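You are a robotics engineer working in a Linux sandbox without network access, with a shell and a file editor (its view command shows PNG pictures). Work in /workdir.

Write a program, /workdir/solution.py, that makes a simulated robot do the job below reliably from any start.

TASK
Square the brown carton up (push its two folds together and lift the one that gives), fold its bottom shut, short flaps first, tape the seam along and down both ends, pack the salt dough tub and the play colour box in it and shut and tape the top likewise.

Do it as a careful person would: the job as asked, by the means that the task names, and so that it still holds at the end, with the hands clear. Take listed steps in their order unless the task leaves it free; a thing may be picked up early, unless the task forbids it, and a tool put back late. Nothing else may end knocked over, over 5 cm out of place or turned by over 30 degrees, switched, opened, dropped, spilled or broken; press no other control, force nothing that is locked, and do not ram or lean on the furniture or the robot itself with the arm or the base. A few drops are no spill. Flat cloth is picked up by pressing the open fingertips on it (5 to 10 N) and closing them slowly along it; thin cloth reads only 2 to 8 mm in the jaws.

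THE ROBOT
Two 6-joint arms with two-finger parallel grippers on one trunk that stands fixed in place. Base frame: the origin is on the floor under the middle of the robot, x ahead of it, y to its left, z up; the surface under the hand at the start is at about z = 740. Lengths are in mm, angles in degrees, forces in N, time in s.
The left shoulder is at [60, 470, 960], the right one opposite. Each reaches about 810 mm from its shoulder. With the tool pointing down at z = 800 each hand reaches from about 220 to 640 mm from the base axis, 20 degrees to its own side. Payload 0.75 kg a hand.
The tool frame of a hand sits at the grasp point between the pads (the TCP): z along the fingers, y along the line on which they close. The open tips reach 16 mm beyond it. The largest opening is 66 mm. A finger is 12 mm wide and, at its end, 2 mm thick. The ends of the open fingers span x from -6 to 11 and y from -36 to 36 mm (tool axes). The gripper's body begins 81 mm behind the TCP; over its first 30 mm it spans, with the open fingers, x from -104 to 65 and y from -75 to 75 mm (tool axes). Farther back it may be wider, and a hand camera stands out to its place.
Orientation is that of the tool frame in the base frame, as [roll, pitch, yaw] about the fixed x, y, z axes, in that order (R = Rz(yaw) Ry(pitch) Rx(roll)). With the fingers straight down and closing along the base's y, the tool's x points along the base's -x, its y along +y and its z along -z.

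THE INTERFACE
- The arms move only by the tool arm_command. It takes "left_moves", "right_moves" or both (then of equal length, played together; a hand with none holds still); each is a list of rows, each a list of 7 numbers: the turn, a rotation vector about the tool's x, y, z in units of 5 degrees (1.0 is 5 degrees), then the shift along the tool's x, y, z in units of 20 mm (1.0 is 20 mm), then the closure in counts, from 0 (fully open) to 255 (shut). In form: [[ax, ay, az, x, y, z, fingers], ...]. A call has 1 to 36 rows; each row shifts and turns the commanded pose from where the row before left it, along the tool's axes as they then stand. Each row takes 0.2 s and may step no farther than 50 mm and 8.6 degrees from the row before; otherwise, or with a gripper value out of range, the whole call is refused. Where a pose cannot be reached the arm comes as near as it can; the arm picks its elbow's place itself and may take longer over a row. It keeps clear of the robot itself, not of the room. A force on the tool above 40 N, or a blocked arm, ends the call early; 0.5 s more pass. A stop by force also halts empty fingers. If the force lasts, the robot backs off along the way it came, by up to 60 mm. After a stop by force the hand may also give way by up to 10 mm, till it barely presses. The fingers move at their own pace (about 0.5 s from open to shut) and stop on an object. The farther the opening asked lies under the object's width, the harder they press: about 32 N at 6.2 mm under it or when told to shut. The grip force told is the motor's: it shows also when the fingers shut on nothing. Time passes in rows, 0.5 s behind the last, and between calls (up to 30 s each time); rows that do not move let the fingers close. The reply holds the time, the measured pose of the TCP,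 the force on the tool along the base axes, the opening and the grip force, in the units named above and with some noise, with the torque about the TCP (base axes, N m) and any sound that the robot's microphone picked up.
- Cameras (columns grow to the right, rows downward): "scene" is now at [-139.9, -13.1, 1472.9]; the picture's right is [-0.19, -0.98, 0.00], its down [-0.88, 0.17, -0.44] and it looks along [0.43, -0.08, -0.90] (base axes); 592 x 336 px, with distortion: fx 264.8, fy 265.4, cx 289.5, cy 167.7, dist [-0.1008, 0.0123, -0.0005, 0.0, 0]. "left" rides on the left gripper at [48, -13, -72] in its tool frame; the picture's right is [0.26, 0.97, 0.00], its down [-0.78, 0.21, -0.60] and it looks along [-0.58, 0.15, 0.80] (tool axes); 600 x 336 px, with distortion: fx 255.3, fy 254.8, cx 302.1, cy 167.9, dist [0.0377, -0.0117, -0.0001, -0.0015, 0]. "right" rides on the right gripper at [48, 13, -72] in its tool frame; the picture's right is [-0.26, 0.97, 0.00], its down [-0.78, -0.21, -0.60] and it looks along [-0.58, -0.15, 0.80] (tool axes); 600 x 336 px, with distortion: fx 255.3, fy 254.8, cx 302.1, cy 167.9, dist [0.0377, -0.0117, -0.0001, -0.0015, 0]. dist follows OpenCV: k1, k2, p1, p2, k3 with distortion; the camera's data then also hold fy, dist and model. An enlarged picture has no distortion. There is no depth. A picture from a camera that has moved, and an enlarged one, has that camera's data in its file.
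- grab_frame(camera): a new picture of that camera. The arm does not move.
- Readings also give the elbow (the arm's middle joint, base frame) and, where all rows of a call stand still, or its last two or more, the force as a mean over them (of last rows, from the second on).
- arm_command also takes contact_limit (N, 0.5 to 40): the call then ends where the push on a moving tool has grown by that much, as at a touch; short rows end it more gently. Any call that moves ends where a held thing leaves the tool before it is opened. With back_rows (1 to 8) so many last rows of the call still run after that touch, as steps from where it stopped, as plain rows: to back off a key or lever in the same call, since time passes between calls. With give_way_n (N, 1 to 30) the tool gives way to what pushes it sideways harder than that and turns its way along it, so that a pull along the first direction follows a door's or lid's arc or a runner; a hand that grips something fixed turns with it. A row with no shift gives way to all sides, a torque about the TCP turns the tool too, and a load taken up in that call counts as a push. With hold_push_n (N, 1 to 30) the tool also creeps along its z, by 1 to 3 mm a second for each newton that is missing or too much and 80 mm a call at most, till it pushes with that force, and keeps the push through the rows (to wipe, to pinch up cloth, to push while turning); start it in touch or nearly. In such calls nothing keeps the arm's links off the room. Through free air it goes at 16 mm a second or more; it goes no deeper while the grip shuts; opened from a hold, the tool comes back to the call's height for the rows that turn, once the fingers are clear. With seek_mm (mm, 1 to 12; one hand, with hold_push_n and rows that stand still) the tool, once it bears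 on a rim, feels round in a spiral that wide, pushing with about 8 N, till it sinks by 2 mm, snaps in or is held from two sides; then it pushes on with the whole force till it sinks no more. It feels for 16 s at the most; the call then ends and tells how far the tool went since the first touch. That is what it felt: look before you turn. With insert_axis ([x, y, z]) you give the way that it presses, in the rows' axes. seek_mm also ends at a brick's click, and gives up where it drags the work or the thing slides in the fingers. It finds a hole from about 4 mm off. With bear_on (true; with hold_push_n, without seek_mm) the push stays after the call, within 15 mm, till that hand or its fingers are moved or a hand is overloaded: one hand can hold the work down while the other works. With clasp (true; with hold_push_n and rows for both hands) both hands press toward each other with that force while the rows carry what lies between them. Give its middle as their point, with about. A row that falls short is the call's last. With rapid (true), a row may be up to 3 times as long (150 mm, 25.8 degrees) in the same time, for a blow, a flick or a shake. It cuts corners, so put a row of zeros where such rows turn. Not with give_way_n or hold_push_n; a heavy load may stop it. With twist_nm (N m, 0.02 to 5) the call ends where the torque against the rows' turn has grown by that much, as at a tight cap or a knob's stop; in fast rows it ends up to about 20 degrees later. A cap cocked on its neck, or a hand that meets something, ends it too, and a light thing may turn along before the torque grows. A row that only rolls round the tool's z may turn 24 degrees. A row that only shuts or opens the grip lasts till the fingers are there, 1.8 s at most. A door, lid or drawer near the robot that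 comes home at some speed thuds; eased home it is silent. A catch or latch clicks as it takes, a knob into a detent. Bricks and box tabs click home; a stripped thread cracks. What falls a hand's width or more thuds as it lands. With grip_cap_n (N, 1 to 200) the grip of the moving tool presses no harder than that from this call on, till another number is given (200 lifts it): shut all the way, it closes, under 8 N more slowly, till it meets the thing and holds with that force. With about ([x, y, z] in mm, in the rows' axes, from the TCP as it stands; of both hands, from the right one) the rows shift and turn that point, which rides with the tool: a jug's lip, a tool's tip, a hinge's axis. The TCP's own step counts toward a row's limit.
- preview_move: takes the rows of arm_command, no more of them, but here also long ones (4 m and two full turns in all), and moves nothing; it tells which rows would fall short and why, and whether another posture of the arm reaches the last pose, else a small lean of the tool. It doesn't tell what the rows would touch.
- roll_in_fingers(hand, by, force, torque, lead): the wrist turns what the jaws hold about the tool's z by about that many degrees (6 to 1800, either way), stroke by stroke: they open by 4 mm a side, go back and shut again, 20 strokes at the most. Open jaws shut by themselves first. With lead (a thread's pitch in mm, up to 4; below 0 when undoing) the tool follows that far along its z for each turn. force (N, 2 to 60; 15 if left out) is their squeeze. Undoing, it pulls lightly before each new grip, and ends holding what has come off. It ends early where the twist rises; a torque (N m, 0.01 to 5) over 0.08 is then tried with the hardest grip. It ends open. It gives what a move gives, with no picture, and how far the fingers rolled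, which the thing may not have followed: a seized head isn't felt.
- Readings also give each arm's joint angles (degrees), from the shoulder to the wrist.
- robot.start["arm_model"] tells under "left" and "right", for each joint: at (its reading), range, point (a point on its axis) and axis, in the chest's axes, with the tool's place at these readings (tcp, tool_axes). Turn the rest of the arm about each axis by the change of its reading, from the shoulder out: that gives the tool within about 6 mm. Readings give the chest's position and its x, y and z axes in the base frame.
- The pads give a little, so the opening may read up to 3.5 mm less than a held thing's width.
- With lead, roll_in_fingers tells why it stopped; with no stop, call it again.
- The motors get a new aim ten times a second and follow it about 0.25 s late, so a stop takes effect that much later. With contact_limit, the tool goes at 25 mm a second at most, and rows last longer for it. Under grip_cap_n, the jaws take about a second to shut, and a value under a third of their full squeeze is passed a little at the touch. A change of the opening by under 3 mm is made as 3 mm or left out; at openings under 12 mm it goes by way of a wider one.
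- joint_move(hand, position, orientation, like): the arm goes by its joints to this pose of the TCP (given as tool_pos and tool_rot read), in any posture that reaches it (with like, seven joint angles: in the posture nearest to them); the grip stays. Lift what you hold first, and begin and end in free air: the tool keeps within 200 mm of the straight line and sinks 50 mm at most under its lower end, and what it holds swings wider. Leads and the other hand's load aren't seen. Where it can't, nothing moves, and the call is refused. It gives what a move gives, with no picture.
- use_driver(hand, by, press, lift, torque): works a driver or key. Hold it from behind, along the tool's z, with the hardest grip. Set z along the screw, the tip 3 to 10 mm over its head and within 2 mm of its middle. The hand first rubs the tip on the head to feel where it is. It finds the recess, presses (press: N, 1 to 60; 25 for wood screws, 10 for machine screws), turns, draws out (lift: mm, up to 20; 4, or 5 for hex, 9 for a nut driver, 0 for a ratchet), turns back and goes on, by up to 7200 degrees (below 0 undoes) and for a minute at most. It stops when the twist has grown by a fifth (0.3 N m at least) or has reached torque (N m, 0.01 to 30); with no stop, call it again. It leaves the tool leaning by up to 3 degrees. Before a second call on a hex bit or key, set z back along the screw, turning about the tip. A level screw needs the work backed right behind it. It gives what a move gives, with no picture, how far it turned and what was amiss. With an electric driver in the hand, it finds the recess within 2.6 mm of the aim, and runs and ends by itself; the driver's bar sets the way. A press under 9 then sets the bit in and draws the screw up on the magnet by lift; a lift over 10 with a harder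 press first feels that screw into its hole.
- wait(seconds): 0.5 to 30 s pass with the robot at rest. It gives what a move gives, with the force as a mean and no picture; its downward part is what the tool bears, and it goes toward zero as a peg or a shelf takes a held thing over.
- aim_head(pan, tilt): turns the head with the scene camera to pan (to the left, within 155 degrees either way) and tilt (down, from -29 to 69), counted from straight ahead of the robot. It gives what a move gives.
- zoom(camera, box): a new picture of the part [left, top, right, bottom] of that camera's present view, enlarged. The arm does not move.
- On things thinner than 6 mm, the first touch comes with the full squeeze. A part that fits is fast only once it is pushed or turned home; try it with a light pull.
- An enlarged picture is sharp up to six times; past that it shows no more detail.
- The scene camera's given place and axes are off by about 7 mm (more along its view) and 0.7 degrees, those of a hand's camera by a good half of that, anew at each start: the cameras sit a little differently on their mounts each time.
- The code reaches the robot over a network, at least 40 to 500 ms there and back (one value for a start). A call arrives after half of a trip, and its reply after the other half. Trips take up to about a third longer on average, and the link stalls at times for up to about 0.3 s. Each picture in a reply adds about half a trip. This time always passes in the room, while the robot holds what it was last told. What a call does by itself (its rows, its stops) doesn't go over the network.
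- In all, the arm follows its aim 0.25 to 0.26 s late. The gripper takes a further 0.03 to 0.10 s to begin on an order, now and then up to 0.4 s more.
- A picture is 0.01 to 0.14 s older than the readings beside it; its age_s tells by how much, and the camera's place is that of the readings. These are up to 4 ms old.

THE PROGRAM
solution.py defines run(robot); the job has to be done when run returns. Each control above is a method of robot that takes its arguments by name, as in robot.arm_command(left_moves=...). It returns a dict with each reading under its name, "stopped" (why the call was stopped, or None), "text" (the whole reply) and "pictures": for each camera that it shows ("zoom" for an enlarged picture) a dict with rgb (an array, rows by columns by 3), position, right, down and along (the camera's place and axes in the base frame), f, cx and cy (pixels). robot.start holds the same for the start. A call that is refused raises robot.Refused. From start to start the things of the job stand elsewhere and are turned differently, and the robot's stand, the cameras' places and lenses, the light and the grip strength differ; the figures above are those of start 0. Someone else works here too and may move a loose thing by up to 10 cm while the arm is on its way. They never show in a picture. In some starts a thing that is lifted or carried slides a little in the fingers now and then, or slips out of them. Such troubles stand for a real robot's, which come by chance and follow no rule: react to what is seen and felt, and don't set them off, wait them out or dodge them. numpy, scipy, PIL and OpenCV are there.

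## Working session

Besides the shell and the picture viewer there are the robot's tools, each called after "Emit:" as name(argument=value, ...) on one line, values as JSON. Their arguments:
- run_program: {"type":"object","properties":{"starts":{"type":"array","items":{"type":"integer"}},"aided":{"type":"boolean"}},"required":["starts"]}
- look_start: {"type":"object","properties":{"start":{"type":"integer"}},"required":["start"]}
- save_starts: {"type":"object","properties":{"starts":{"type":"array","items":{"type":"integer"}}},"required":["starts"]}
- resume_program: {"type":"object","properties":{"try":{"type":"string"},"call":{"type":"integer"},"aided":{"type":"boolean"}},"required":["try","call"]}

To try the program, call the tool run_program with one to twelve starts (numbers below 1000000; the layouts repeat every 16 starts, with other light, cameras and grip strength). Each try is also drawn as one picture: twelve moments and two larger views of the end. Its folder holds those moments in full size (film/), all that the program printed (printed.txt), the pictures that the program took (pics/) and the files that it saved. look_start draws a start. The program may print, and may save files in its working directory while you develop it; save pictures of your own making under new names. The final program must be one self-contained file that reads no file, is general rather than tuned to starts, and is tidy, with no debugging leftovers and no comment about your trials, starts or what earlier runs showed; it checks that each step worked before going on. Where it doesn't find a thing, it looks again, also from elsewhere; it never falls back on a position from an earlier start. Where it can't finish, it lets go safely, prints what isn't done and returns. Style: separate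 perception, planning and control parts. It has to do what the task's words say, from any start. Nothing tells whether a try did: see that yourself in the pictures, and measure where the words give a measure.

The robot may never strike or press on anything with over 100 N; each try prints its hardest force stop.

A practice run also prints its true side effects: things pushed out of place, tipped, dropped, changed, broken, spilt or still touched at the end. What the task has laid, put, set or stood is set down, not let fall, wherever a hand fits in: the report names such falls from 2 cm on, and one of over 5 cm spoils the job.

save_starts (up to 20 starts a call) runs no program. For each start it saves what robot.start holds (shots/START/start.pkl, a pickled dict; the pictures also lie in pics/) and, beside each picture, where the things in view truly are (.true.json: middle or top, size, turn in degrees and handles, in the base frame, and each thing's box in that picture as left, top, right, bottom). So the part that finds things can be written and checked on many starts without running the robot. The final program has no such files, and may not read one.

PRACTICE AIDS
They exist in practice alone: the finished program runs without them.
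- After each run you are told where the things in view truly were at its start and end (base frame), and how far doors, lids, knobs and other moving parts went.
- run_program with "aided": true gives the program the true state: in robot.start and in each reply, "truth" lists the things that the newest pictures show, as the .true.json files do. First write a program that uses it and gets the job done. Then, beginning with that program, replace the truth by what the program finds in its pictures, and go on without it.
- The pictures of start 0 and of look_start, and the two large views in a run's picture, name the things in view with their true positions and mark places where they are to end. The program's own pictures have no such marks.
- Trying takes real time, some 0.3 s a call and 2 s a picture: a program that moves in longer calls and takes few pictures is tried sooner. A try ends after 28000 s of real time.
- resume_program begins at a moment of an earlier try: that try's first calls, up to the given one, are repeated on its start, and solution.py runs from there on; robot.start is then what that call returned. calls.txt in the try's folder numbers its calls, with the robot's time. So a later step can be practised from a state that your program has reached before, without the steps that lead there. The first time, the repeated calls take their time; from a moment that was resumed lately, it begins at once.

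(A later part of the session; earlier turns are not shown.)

View /workdir/view/m.png

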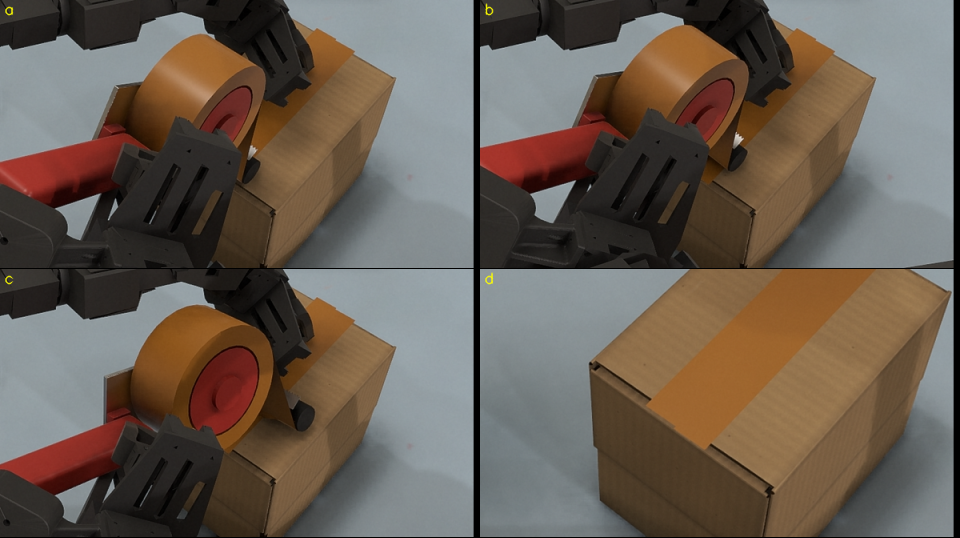

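```bash
cd /workdir; cat src/a_base.py src/b_control.py
```

```text
"""Square up a flat carton, shut and tape its bottom, pack it, shut and tape its top."""
from itertools import combinations

import cv2
import numpy as np
from scipy.optimize import least_squares
from scipy.sparse import coo_matrix
from scipy.sparse.csgraph import connected_components
from scipy.spatial.transform import Rotation

# ======================================================================== geometry

X, Y, Z = np.eye(3)
HANDS = ('left', 'right')


class Failed(Exception):
    """A step did not work and cannot be made good."""


def vec(*values):
    return np.array(values, float)


def unit(v):
    v = np.asarray(v, float)
    return v / np.linalg.norm(v)


def sind(a):
    return np.sin(np.radians(a))


def cosd(a):
    return np.cos(np.radians(a))


def wrap(angle, period=360.0):
    return (angle + period / 2) % period - period / 2


def turn(rotvec):
    """Rotation matrix of a rotation vector given in degrees."""
    return Rotation.from_rotvec(np.radians(np.asarray(rotvec, float))).as_matrix()


def rotvec(R):
    return np.degrees(Rotation.from_matrix(R).as_rotvec())


def frame(z, y):
    """Orientation whose z axis is z and whose y axis is as near to y as can be."""
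    z = unit(z)
    y = unit(np.asarray(y, float) - z * np.dot(y, z))
    return np.column_stack([np.cross(y, z), y, z])


class Pose:
    """A rigid placement: position p in mm and orientation R."""

    def __init__(self, p=(0, 0, 0), R=np.eye(3)):
        self.p, self.R = np.array(p, float), np.array(R, float)

    def __call__(self, *local):
        return self.p + self.R @ np.ravel(local)

    def __mul__(self, other):
        return Pose(self(other.p), self.R @ other.R)

    def __add__(self, shift):
        return Pose(self.p + np.asarray(shift, float), self.R)

    def __sub__(self, shift):
        return self + -np.asarray(shift, float)

    def inverse(self):
        return Pose(-self.R.T @ self.p, self.R.T)

    def turned(self, rotation, centre):
        R = turn(rotation)
        return Pose(centre + R @ (self.p - centre), R @ self.R)

    def toward(self, other, share):
        return Pose(self.p + (other.p - self.p) * share,
                    self.R @ turn(rotvec(self.R.T @ other.R) * share))


DOWN = frame(-Z, Y)
TIP = vec(0, 0, 16)


def at(point, R, local=TIP):
    """The tool pose that puts a point of the tool at a point of the room."""
    return Pose(np.asarray(point, float) - R @ np.asarray(local, float), R)


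# ======================================================================== arm model

SHOULDER = {'left': vec(60, 470, 960), 'right': vec(60, -470, 960)}
UPPER_ARM, FOREARM, HAND, ELBOW_BEND = 305.9, 300.0, 199.7, 11.23
JOINT_LOW = vec(-175, -104, 2, -175, -105, -175)
JOINT_HIGH = vec(175, 70, 178, 175, 126, 175)
STIFFNESS = vec(85, 300, 250, 200, 200, 15) * np.pi / 180
PLAY_FIXED, PLAY_PER_LEVER = vec(0.32, 0.19, 0.55, 0.2, 0.15, 0.36), vec(0, 1.55, 0, 0, 0, 0)
SAG_PER_LEVER = vec(0, 3.05, 2.0, 4.8, 2.0, 0)
MASS_SHARES = np.array([[0, 0.35, 0, 0, 0, 0], [0, 0.25, 0.5, 0, 0, 0], [0, 0.4, 0.5, 1, 1, 0]])


def about_z(a):
    c, s = cosd(a), sind(a)
    return np.array([[c, -s, 0], [s, c, 0], [0, 0, 1]])


def about_y(a):
    c, s = cosd(a), sind(a)
    return np.array([[c, 0, s], [0, 1, 0], [-s, 0, c]])


def forward(hand, q):
    """Tool pose, joint axes and a point on each axis at the joint angles q."""
    waist = about_z(q[0])
    upper = waist @ about_y(q[1])
    fore = upper @ about_y(q[2])
    rolled = fore @ about_z(q[3])
    pitched = rolled @ about_y(q[4])
    tool = pitched @ about_z(q[5])
    base = SHOULDER[hand]
    elbow = base + upper @ vec(sind(ELBOW_BEND), 0, cosd(ELBOW_BEND)) * UPPER_ARM
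    wrist = elbow + fore[:, 2] * FOREARM
    axes = np.array([Z, waist[:, 1], waist[:, 1], fore[:, 2], rolled[:, 1], tool[:, 2]])
    return Pose(wrist + tool[:, 2] * HAND, tool), axes, np.array([base, base, elbow, wrist, wrist, wrist])


def inverse(hand, pose, near=None):
    """Joint angles for a tool pose, in the wrist posture nearest to near; None if out of reach."""
    w = pose.p - pose.R[:, 2] * HAND - SHOULDER[hand]
    cos_elbow = (w @ w - UPPER_ARM ** 2 - FOREARM ** 2) / (2 * UPPER_ARM * FOREARM)
    if abs(cos_elbow) > 1:
        return None
    elbow = np.degrees(np.arccos(cos_elbow))
    waist = np.degrees(np.arctan2(w[1], w[0]))
    shoulder = np.degrees(np.arctan2(np.hypot(w[0], w[1]), w[2])
                          - np.arctan2(FOREARM * sind(elbow), UPPER_ARM + FOREARM * cosd(elbow))) - ELBOW_BEND
    M = (about_z(waist) @ about_y(shoulder + elbow + ELBOW_BEND)).T @ pose.R
    roll, pitch, spin = np.degrees([np.arctan2(M[1, 2], M[0, 2]), np.arccos(np.clip(M[2, 2], -1, 1)),
                                    np.arctan2(M[2, 1], -M[2, 0])])
    q = vec(waist, shoulder, elbow + ELBOW_BEND, roll, pitch, spin)
    if near is None:
        return q
    flipped = vec(*q[:3], wrap(roll + 180), -pitch, wrap(spin + 180))
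    return min((q, flipped), key=lambda c: np.abs(wrap(c - near)).sum())


def joint_margin(hand, pose, near=None):
    """Degrees left to the nearest joint limit or to the stretched elbow; below zero if out of reach."""
    q = inverse(hand, pose, near)
    if q is None:
        return -99.0
    return min((q - JOINT_LOW).min(), (JOINT_HIGH - q).min(), q[2] - ELBOW_BEND - 8)


def yielding(hand, q, push):
    """How far each joint trails its command: by load when the tool exerts push, and by friction."""
    pose, axes, points = forward(hand, q)
    moment = lambda place, force: np.einsum('ij,ij->i', axes, np.cross((place - points) / 1000, force))
    masses = points[2], points[3], points[3] + pose.R[:, 2] * 100
    lever = sum(share * moment(place, -Z) for share, place in zip(MASS_SHARES, masses))
    return moment(pose.p, push) / STIFFNESS - SAG_PER_LEVER * lever, PLAY_FIXED + PLAY_PER_LEVER * np.abs(lever)


# ======================================================================== control

OPEN, SHUT = 0, 255
RESTING_FORCE, SINKING_FORCE = vec(0, 0, -1.7), 4.5


class Arm:
    """What the program knows of one arm: its aim, its command and the play in its joints."""

    def __init__(self, hand, reading):
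        self.hand, self.zero = hand, np.zeros(6)
        self.read(reading)
        self.closure, self.push = OPEN if self.opening > 60 else SHUT, np.zeros(3)
        self.rebase()

    def read(self, reading):
        get = lambda name: np.array(reading[f'{self.hand}_{name}'], float)
        told = Pose(get('tool_pos'), Rotation.from_euler('xyz', get('tool_rot'), degrees=True).as_matrix())
        self.force, self.opening = get('wrist_force'), float(get('opening'))
        mirror = vec(-1, 1, 1, -1, 1, -1) if self.hand == 'left' else 1
        self.q = get('joint angles')[[0, 1, 3, 4, 5, 6]] * mirror + self.zero
        self.pose = forward(self.hand, self.q)[0] * self.told(self.q).inverse() * told

    def told(self, q):
        """The pose that the motors tell, and must be told, when the joints truly stand at q."""
        return forward(self.hand, q - self.zero)[0]

    def felt_command(self):
        """Where the command must stand, to judge by the measured pose and the motors' force."""
        q = self.measured_joints()
        return self.told(q + yielding(self.hand, q, RESTING_FORCE - self.force)[0])

    def measured_joints(self):
        q = inverse(self.hand, self.pose, self.q)
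        return self.q if q is None else q

    def rebase(self, command=None):
        """Aim at the measured pose, after the robot has set its command by itself."""
        self.aim, self.q_aim, self.trim = self.pose, self.measured_joints(), np.zeros(6)
        self.command = command or self.felt_command()
        lead, friction = yielding(self.hand, self.q_aim, self.push)
        q = inverse(self.hand, self.command, self.q_aim)
        self.play = np.zeros(6) if q is None else np.clip(wrap(q + self.zero - self.q_aim - lead) / friction, -1, 1)

    def row_to(self, aim):
        """One row that brings the tool to aim, allowing for load and friction in the joints."""
        q = inverse(self.hand, aim, self.q_aim)
        if q is None:
            raise Failed(f'the {self.hand} hand cannot reach {aim.p.round()}')
        self.play = np.clip(self.play + wrap(q - self.q_aim) / 0.15, -1, 1)
        self.aim, self.q_aim = aim, q
        lead, friction = yielding(self.hand, q, self.push)
        step = self.command.inverse() * self.told(q + lead + friction * self.play + self.trim)
        shift, spin = step.p, rotvec(step.R)
        shift = shift * min(1, 49.5 / max(np.linalg.norm(shift), 1e-9))
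        spin = spin * min(1, 8.5 / max(np.linalg.norm(spin), 1e-9))
        self.command = self.command * Pose(shift, turn(spin))
        return [*map(float, spin / 5), *map(float, shift / 20), int(self.closure)]

    def point(self, local=TIP):
        return self.pose(local)


class Rig:
    """The robot's two arms and its cameras."""

    def __init__(self, robot):
        self.robot = robot
        self.arms = {hand: Arm(hand, robot.start) for hand in HANDS}
        self.left, self.right = self.arms['left'], self.arms['right']
        self.reply = robot.start

    def call(self, name, **arguments):
        self.reply = getattr(self.robot, name)(**arguments)
        if 'left_tool_pos' in self.reply:
            for arm in self.arms.values():
                arm.read(self.reply)
        return self.reply

    def swing(self, arm, pose):
        """Go to a pose by the joints, through free air."""
        q = inverse(arm.hand, pose)
        if q is None:
            raise Failed(f'the {arm.hand} hand cannot reach {pose.p.round()}')
        command = arm.told(q + yielding(arm.hand, q, arm.push)[0])
        like = q * (vec(-1, 1, 1, -1, 1, -1) if arm.hand == 'left' else 1)
        self.call('joint_move', hand=arm.hand, position=command.p.tolist(),
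                  orientation=Rotation.from_matrix(command.R).as_euler('xyz', degrees=True).tolist(),
                  like=np.insert(like, 2, 0).tolist())
        arm.rebase(None if self.reply['stopped'] else command)

    def move(self, paths, step=30.0, spin=6.0, ease=True, **options):
        """Lead one arm or both through lists of poses, in step with each other. True unless stopped."""
        paths = {arm: [path] if isinstance(path, Pose) else list(path) for arm, path in paths.items()}
        legs = max(len(path) for path in paths.values())
        last = {arm: arm.aim for arm in paths}
        moments = []
        for leg in range(legs):
            goal = {arm: path[min(leg, len(path) - 1)] for arm, path in paths.items()}
            length = max(max(np.linalg.norm(goal[arm].p - last[arm].p) / step,
                             np.linalg.norm(rotvec(last[arm].R.T @ goal[arm].R)) / spin) for arm in paths)
            count = max(1, int(np.ceil(length - 1e-6)))
            shares = list(np.arange(1, count + 1) / count)
            if ease and leg == legs - 1 and length * step / count > 12:
                shares.insert(-1, 1 - 0.2 / count)
            moments += [{arm: last[arm].toward(goal[arm], share) for arm in paths} for share in shares]
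            last = goal
        return all(self.play(moments[i:i + 36], **options) for i in range(0, len(moments), 36))

    def play(self, moments, **options):
        """Send one call's worth of aims, and keep track of the command if the call ends early."""
        arms = list(moments[0])
        trail = {arm: [arm.command] for arm in arms}
        rows = {f'{arm.hand}_moves': [] for arm in arms}
        for moment in moments:
            for arm in arms:
                rows[f'{arm.hand}_moves'].append(arm.row_to(moment[arm]))
                trail[arm].append(arm.command)
        reply = self.call('arm_command', **rows, **options)
        stopped = reply['stopped']
        if stopped and "row's line" in stopped:
            row = min(int(stopped.split('row')[1].split()[0].strip(':;,')), len(moments))
            for arm in arms:
                start, end = trail[arm][row - 1], trail[arm][row]
                way = end.p - start.p
                share = (arm.felt_command().p - start.p) @ way / max(way @ way, 1e-9)
                arm.rebase(Pose(start.p + way * share, start.toward(end, np.clip(share, 0, 1)).R))
        elif stopped:
            for arm in self.arms.values():
                arm.rebase()
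        short = [arm for arm in arms if f'{arm.hand} hand out of reach' in reply['text']]
        for arm in short:
            arm.rebase()
        return not stopped and not short

    def settle(self, *arms, within=1.5, tries=3):
        """Trim the joints till the tool rests where it is aimed."""
        for _ in range(tries):
            off = [arm for arm in arms if np.linalg.norm(arm.point() - arm.aim(TIP)) > within]
            if not off:
                break
            for arm in off:
                error = wrap(arm.q_aim - arm.measured_joints())
                wrong = np.abs(error) > 0.07
                back = wrong & (error * arm.play < 0)
                arm.trim += np.where(wrong, error, 0)
                arm.play = np.where(back, np.sign(error) * 0.7, arm.play)
            self.play([{arm: arm.aim for arm in off}])

    def grip(self, arm, closure, **options):
        arm.closure = closure
        self.call('arm_command', **{f'{arm.hand}_moves': [[0, 0, 0, 0, 0, 0, int(closure)]]}, **options)
        return arm.opening

    def press(self, arm, push):
        """Stand still and exert this force."""
        arm.push = np.array(push, float)
        return self.move({arm: [arm.aim, arm.aim]})

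    def touch(self, arm, depth, force=3.5):
        """Sink by depth at the most, till the tool meets something. True if it did."""
        friction_to_come = max(0.0, SINKING_FORCE - arm.push[2] - arm.force[2])
        return not self.move({arm: arm.aim - depth * Z}, step=4, ease=False, contact_limit=force + friction_to_come)
```

```bash
cd /workdir; cat dev/dbg.py dev/x.sh dev/tape_head.py dev/last.sh; cat dev/cur.py
```

```text
# ---- debugging helpers (development only)
import json as _json
np.set_printoptions(precision=1,suppress=True,linewidth=200)
LOG=open('log.txt','w')
def log(*a): print(*a,file=LOG,flush=True)
def save(name,pic):
    cv2.imwrite(name+'.png',pic['rgb'][:,:,::-1])
    _json.dump({k:(v.tolist() if hasattr(v,'tolist') else v) for k,v in pic.items() if k!='rgb'},open(name+'.json','w'))
def _proj(pic,P):
    d=np.array(P,float)-pic['position']; x,y=(d@pic['right'])/(d@pic['along']),(d@pic['down'])/(d@pic['along'])
    k=pic.get('dist',[0]*5); r2=x*x+y*y; s=1+k[0]*r2+k[1]*r2*r2
    return pic['cx']+pic['f']*x*s,pic['cy']+pic.get('fy',pic['f'])*y*s
TRUTH={}; _last={}
_call=Rig.call
def _logged(self,name,**kw):
    r=_call(self,name,**kw)
    for t in r.get('truth') or []: TRUTH[t['name']]=t
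    if 'scene' in (r.get('pictures') or {}): _last['scene']=r['pictures']['scene']
    notes=[l[:150] for l in r['text'].split('\n') if l and not l.startswith(('left_','right_','clock','chest','head','right joints','left joints','stops so far')) and name not in('zoom','grab_frame') and "row's line" not in l]
    if notes: log('   !',name,*notes)
    return r
Rig.call=_logged
def show(rig,arm,tag='',t=TIP):
    log(f"{rig.reply.get('clock',0):6.1f} {tag} {arm.hand[0]}",arm.point(t),'err',arm.point(t)-arm.aim(t),rotvec(arm.pose.R@arm.aim.R.T),'F',arm.force,'op',arm.opening)
def carton(tag=''):
    c=TRUTH.get('brown carton')
    log('   T',tag,c and (c['centre'],c['yaw'],c['tilt']),' '.join(''.join(w[0] for w in n.split()[2:])+'=%.0f'%t['now'] for n,t in sorted(TRUTH.items()) if 'now' in t and 'carton' in n))
def look(rig,name,P=None,w=80):
    if P is None or 'scene' not in _last:
        pic=rig.call('grab_frame',camera='scene')['pictures']['scene']
    if P is not None:
        pic=_last['scene']; u,v=_proj(pic,P); H,W=pic['rgb'].shape[:2]; h=w*.566
        u=np.clip(u,w,W-w); v=np.clip(v,h,H-h)
        pic=rig.call('zoom',camera='scene',box=[int(u-w),int(v-h),int(u+w),int(v+h)])['pictures']['zoom']
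    save(name,pic); carton(name); return pic
def true_frame():
    c=TRUTH['brown carton']; return Pose(c['centre'][:2]+[0.],about_z(c['yaw']+90))
def true_gun(arm=None):
    g=TRUTH['red tape gun']; c=np.array(g['centre']); h=np.array(g['handles'][0])
    if arm is None: return Pose(c,about_z(g['yaw']))
    best=None
    for s in (1,-1):
        y=arm.pose.R[:,1]*s; x=unit(c-h); x=unit(x-y*(x@y)); R0=np.column_stack([x,y,np.cross(x,y)])
        def res(w):
            R=turn(w)@R0
            return np.r_[R@vec(-93,-18,0)-(h-c),np.degrees(np.arccos(np.clip(R[2,2],-1,1)))-g['tilt'],(R[:,1]-y)*3]
        r=least_squares(res,np.zeros(3)+.01)
        if best is None or r.cost<best[0]: best=(r.cost,turn(r.x)@R0)
    return Pose(c,best[1])
def gunlog(arm,tag=''):
    G=true_gun(arm); L=arm.pose.inverse()*G; g=TRUTH['red tape gun']
    log('   G',tag,g['centre'],g['yaw'],g['tilt'],'X',G.R[:,0]*100,'Z',G.R[:,2]*100,'tcp in gun',L.inverse().p,'toolz',L.R[2]*100,'roller',G(141.5,-50.5,0))
    return G
_init=Rig.__init__
def _init2(self,robot):
    _init(self,robot)
    for t in robot.start.get('truth') or []: TRUTH[t['name']]=t
Rig.__init__=_init2

ZERO={12:dict(left=vec(.25,-.25,.1,-1.45,-.15,-1.5),right=vec(-1.72,-.4,.5,4.45,.3,2.3))}
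def known(rig,n=12):
    for h,a in rig.arms.items(): a.zero=ZERO[n][h]; a.read(rig.reply); a.rebase()
def true_box():
    """upright or inverted tube: centre, a = long axis toward +y, c = up"""
    T=lambda n:np.array(TRUTH['brown carton '+n]['centre'] if n else TRUTH['brown carton']['centre'])
    yaw=TRUTH['brown carton']['yaw']; a=vec(cosd(yaw),sind(yaw),0); a*=np.sign(a[1])
    b=np.cross(Z,a); f=T('')
    ins=np.array([t['centre'] for n,t in TRUTH.items() if n.endswith(' wall')]).mean(0); side=np.sign((ins-f)@b)
    c=f+side*b*71.75
    return Pose(c,np.column_stack([a,b,Z]))
ROLLER=vec(141.5,-50.5,0)
def gun_pose(p,lean,tau):
    """gun with roller centre at p, travel azimuth tau, handle leaning forward by lean"""
    s=vec(cosd(tau),sind(tau),0); X_=-Z*cosd(lean)-s*sind(lean); Y_=-s*cosd(lean)+Z*sind(lean)
    return at(p,np.column_stack([X_,Y_,np.cross(X_,Y_)]),ROLLER)
#!/bin/bash
# build an experiment: base + control + debug + stdin
cd /workdir; cat > dev/cur.py; cat src/a_base.py src/b_control.py $EXTRA dev/dbg.py dev/cur.py dev/safe.py > solution.py; python3 -m py_compile solution.py
def run(robot):
    rig=Rig(robot); L,R=rig.left,rig.right; L.push=vec(0,0,-20); R.push=vec(0,0,4.5); known(rig)
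    look(rig,'s0'); B=Pose((341.3,-94.5,859),about_z(140)); tau=140; a_=B.R[:,0]
    G=true_gun(R); H=[G.inverse()*R.pose]
    def go(a,z,lean,F=0,n=(0,0),name=None,step=6,b=0,wait=0,at_=(-70,0,60)):
        R.push=vec(0,0,4.5)+B.R@vec(n[0],0,n[1])*F
        rig.move({R:gun_pose(B(a,b,z),lean,tau)*H[0]},step=step,spin=4)
        if wait: rig.call('wait',seconds=wait)
        if name:
            look(rig,name,B(at_),80); G=true_gun(R); log(name,'roller',B.inverse()(G(ROLLER)),'lean',round(np.degrees(np.arcsin(-G.R[:,0]@a_))),'F',B.R.T@R.force,R.q)
    def st(a,z,lean,fa=0,fz=0,b=5,step=6):
        R.push=vec(0,0,4.5)+B.R@vec(fa,0,fz)
        rig.move({R:gun_pose(B(a,b,z),lean,tau)*H[0]},step=step,spin=4)
        log((a,z,lean,fa,fz),B.inverse()(R.pose(H[0].inverse()(ROLLER))),B.R.T@R.force,R.opening)
#!/bin/bash
# show the last run's log and a montage: last.sh cols scale files...
cd /workdir; d=$(ls -d runs/*|tail -1); echo $d $(wc -l < $d/calls.txt) calls; cut -c1-175 $d/log.txt | tail -${N:-200}; tail -3 $d/printed.txt
python3 -c "import cv2,numpy as np; cv2.imwrite('view/m.png',np.zeros((8,8,3),'uint8'))"
cd $d; if [ $# -gt 0 ]; then c=$1; s=$2; shift 2; f=$(for i in "$@"; do [ -f $i ] && echo $i; [ -f $i.png ] && echo $i.png; done); [ -n "$f" ] && python3 ../../dev/mont.py ../../view/m.png $c $s $f; fi; true
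def run(robot):
    rig=Rig(robot); L,R=rig.left,rig.right; R.push=vec(0,0,-3); known(rig)
    look(rig,'s0'); B=Pose((341.3,-94.5,859),about_z(140)); tau=140; a_=B.R[:,0]
    G=true_gun(R); H=[G.inverse()*R.pose]
    def go(a,z,lean,F=0,n=(0,0),name=None,step=6,b=0,wait=0,at_=(-70,0,60)):
        R.push=vec(0,0,4.5)+B.R@vec(n[0],0,n[1])*F
        rig.move({R:gun_pose(B(a,b,z),lean,tau)*H[0]},step=step,spin=4)
        if wait: rig.call('wait',seconds=wait)
        if name:
            look(rig,name,B(at_),80); G=true_gun(R); log(name,'roller',B.inverse()(G(ROLLER)),'lean',round(np.degrees(np.arcsin(-G.R[:,0]@a_))),'F',B.R.T@R.force,R.q)
    def st(a,z,lean,fa=0,fz=0,b=5,step=6):
        R.push=vec(0,0,4.5)+B.R@vec(fa,0,fz)
        rig.move({R:gun_pose(B(a,b,z),lean,tau)*H[0]},step=step,spin=4)
        log((a,z,lean,fa,fz),B.inverse()(R.pose(H[0].inverse()(ROLLER))),B.R.T@R.force,R.opening)
    def gl(): 
        look(rig,'t',B(60,0,60),80); G=true_gun(R); Lg=G.inverse()*R.pose; log('     roller',B.inverse()(G(ROLLER)),'toolz',Lg.R[:,2]*100,'Zg',B.R.T@G.R[:,2]*100)
    st(88,61,40,4,-10); gl(); st(96,61,50,4,-10); gl()
    L.closure=SHUT; u=vec(cosd(110),sind(110),0); RL=frame(-Z*cosd(42)-u*sind(42),-np.cross(Z,u))
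    rig.move({L:[at(B(-40,-120,120),RL),at(B(-55,-5,100),RL),at(B(-55,-5,52),RL)]}); rig.press(L,(0,0,-22)); show(rig,L); log(L.q); gl()
    look(rig,'a',B(60,0,60),80)
    st(107,60,50,3,-10); gl(); st(113,55,50,-3,-10); gl(); st(115.5,46,50,-9,-6); gl(); look(rig,'b',B(60,0,60),80)
    st(115.5,25,50,-11,-4); gl(); st(115.5,0,50,-11,-4); gl(); look(rig,'c',B(60,0,60),80); log(R.q)
    st(125,0,50); st(145,10,45); st(165,30,35); st(165,90,10)
    L.push=vec(0,0,0); rig.move({L:L.aim+50*Z}); rig.move({L:L.aim+vec(0,200,0)})
    rig.move({R:R.aim+vec(150,-250,0)})
    look(rig,'d',B(60,0,30),55)
```

```bash
cd /workdir; cat src/c_calibration.py
```

```text
# ======================================================================== perception: cameras

class View:
    """A picture and the camera that took it."""

    def __init__(self, picture):
        self.rgb = np.ascontiguousarray(picture['rgb'])
        self.pose = Pose(picture['position'], np.column_stack([picture[k] for k in ('right', 'down', 'along')]))
        self.focal = vec(picture['f'], picture.get('fy', picture['f']))
        self.centre = vec(picture['cx'], picture['cy'])
        self.distortion = np.array(picture.get('dist', np.zeros(5)), float)
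        self.size = vec(*self.rgb.shape[1::-1])

    def matrix(self):
        return np.array([[self.focal[0], 0, self.centre[0]], [0, self.focal[1], self.centre[1]], [0, 0, 1]])

    def rays(self, pixels):
        """Unit rays through pixels, in the camera's axes."""
        flat = cv2.undistortPointsIter(np.reshape(pixels, (-1, 1, 2)).astype(float), self.matrix(), self.distortion,
                                       None, None, (cv2.TERM_CRITERIA_COUNT, 20, 0)).reshape(-1, 2)
        rays = np.column_stack([flat, np.ones(len(flat))])
        return rays / np.linalg.norm(rays, axis=1, keepdims=True)

    def project(self, points):
        local = (np.asarray(points, float) - self.pose.p) @ self.pose.R
        flat = local[..., :2] / np.maximum(local[..., 2:], 1e-6)
        r2 = np.minimum((flat ** 2).sum(-1, keepdims=True), 3.0)
        k1, k2, p1, p2 = self.distortion[:4]
        bent = flat * (1 + k1 * r2 + k2 * r2 ** 2 + 2 * (flat @ vec(p2, p1))[..., None]) + r2 * vec(p2, p1)
        return bent * self.focal + self.centre

    def at_height(self, pixels, z):
        """The points at height z that show at these pixels."""
        rays = self.rays(pixels) @ self.pose.R.T
        return self.pose.p + rays * ((z - self.pose.p[2]) / rays[:, 2:])


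class Calibration:
    """Zero errors of the arms' joints and of the cameras' mounts, from pictures of the same things."""

    SPREAD = np.r_[np.tile([1.5, 0.5, 0.5, 3, 2, 3, 2.5, 2.5, 2.5, 0.3, 0.3, 0.3], 2), 4, 4, 7, 0.5, 0.5, 0.5]

    def __init__(self):
        self.values = np.zeros(len(self.SPREAD))

    def joints(self, hand, values=None):
        start = 12 * HANDS.index(hand)
        return (self.values if values is None else values)[start:start + 6]

    def camera(self, name, told, q, values=None):
        """The true pose of a camera from its told pose and the told joint angles of its arm."""
        values = self.values if values is None else values
        if name == 'scene':
            return told * Pose(values[24:27], turn(values[27:30]))
        mount = values[12 * HANDS.index(name) + 6:][:6]
        return (forward(name, q + self.joints(name, values))[0] * forward(name, q)[0].inverse()
                * told * Pose(mount[:3], turn(mount[3:])))

    def fit(self, shots):
        """Fit to shots of (camera, view, joint angles). Gives how many good sightings each shot has."""
        owner, rays, pixel, pairs = self.matches(shots)

        def lines(values, chosen):
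            poses = [self.camera(name, view.pose, q, values) for name, view, q in shots]
            origins, turns = np.array([p.p for p in poses]), np.array([p.R for p in poses])
            return origins[owner[chosen]], np.einsum('nij,nj->ni', turns[owner[chosen]], rays[chosen])

        def misses(values, chosen, track):
            return triangulate(*lines(values, chosen), track, pixel[chosen])

        def adjust(chosen, track, scale):
            for _ in range(4):
                miss = misses(self.values, chosen, track)[1]
                size = np.sqrt(np.bincount(track, (miss ** 2).sum(1)) / np.bincount(track))[track]
                weight = np.repeat(1 / (scale * (1 + (size / scale) ** 2)), 3)
                steps = np.eye(len(self.values)) * self.SPREAD * 1e-3
                slope = np.column_stack([(misses(self.values + s, chosen, track)[1] - miss).ravel() * 1e3 for s in steps])
                A, b = slope * weight[:, None], miss.ravel() * weight
                self.values = self.values - self.SPREAD * np.linalg.solve(
                    A.T @ A + np.eye(len(self.values)), A.T @ b + self.values / self.SPREAD)

        for scale in (16, 8, 4, 2, 1, 0.6):
            points, miss = misses(self.values, pairs.ravel(), np.repeat(np.arange(len(pairs)), 2))
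            good = ((np.linalg.norm(miss, axis=1).reshape(-1, 2).max(1) < 2.5 * scale)
                    & (points > (150, -900, 650)).all(1) & (points < (1100, 900, 1150)).all(1))
            if good.sum() < 20:
                return np.zeros(len(shots), int)
            adjust(pairs[good].ravel(), np.repeat(np.arange(good.sum()), 2), scale)
        links = coo_matrix((np.ones(good.sum()), pairs[good].T), shape=(len(owner),) * 2)
        chosen = np.unique(pairs[good])
        group = connected_components(links, directed=False)[1]
        for limit in (6, 3, 1.5):
            track = np.unique(group[chosen], return_inverse=True)[1]
            chosen = chosen[np.linalg.norm(misses(self.values, chosen, track)[1], axis=1) < limit]
            chosen = chosen[np.bincount(group[chosen])[group[chosen]] > 1]
            adjust(chosen, np.unique(group[chosen], return_inverse=True)[1], limit / 2.5)
        return np.bincount(owner[chosen], minlength=len(shots))

    @staticmethod
    def matches(shots):
        """Features of all shots: whose they are, their rays, a pixel's angle, and the pairs that look alike."""
        sift = cv2.SIFT_create(900, contrastThreshold=0.02)
        greys = [cv2.cvtColor(view.rgb, cv2.COLOR_RGB2GRAY) for _, view, _ in shots]
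        owner, rays, pixel, marks = [], [], [], []
        for i, (name, view, _) in enumerate(shots):
            mask = None
            if name != 'scene':
                lightest = np.max([g for g, shot in zip(greys, shots) if shot[0] == name], axis=0)
                fingers = lightest < 0.55 * np.percentile(lightest, 80)
                mask = 1 - cv2.dilate(fingers.astype(np.uint8), np.ones((13, 13), np.uint8))
            keys, looks = sift.detectAndCompute(greys[i], mask)
            if len(keys) > 1:
                marks.append((len(owner), name, np.sqrt(looks / looks.sum(1, keepdims=True))))
                owner += [i] * len(keys)
                rays += list(view.rays([key.pt for key in keys]))
                pixel += [max(1, key.size / 6) / view.focal[0] for key in keys]
        pairs = [np.zeros((0, 2), int)]
        for (first, one, a), (second, other, b) in combinations(marks, 2):
            if not one == other == 'scene':
                distance = np.sqrt(np.maximum(2 - 2 * a @ b.T, 0))
                rows, best, nearest = np.arange(len(a)), distance.argmin(1), np.partition(distance, 1, axis=1)
                sure = (nearest[:, 0] < 0.8 * nearest[:, 1]) & (distance.argmin(0)[best] == rows)
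                pairs.append(np.column_stack([first + rows[sure], second + best[sure]]))
        return np.array(owner), np.array(rays), np.array(pixel), np.vstack(pairs)


def triangulate(origins, directions, track, pixel):
    """The point nearest to the lines of each track, and by how many pixels each line misses it."""
    across = np.eye(3) - directions[:, :, None] * directions[:, None, :]
    distance = np.full(len(track), 500.0)
    for _ in range(2):
        weighted = across / ((distance * pixel) ** 2)[:, None, None]
        A, b = np.zeros((track.max() + 1, 3, 3)), np.zeros((track.max() + 1, 3))
        np.add.at(A, track, weighted)
        np.add.at(b, track, np.einsum('nij,nj->ni', weighted, origins))
        points = np.linalg.solve(A + 1e-9 * np.eye(3), b[..., None])[..., 0]
        distance = np.maximum(np.einsum('ni,ni->n', points[track] - origins, directions), 100)
    return points, np.einsum('nij,nj->ni', across, points[track] - origins) / (distance * pixel)[:, None]
```

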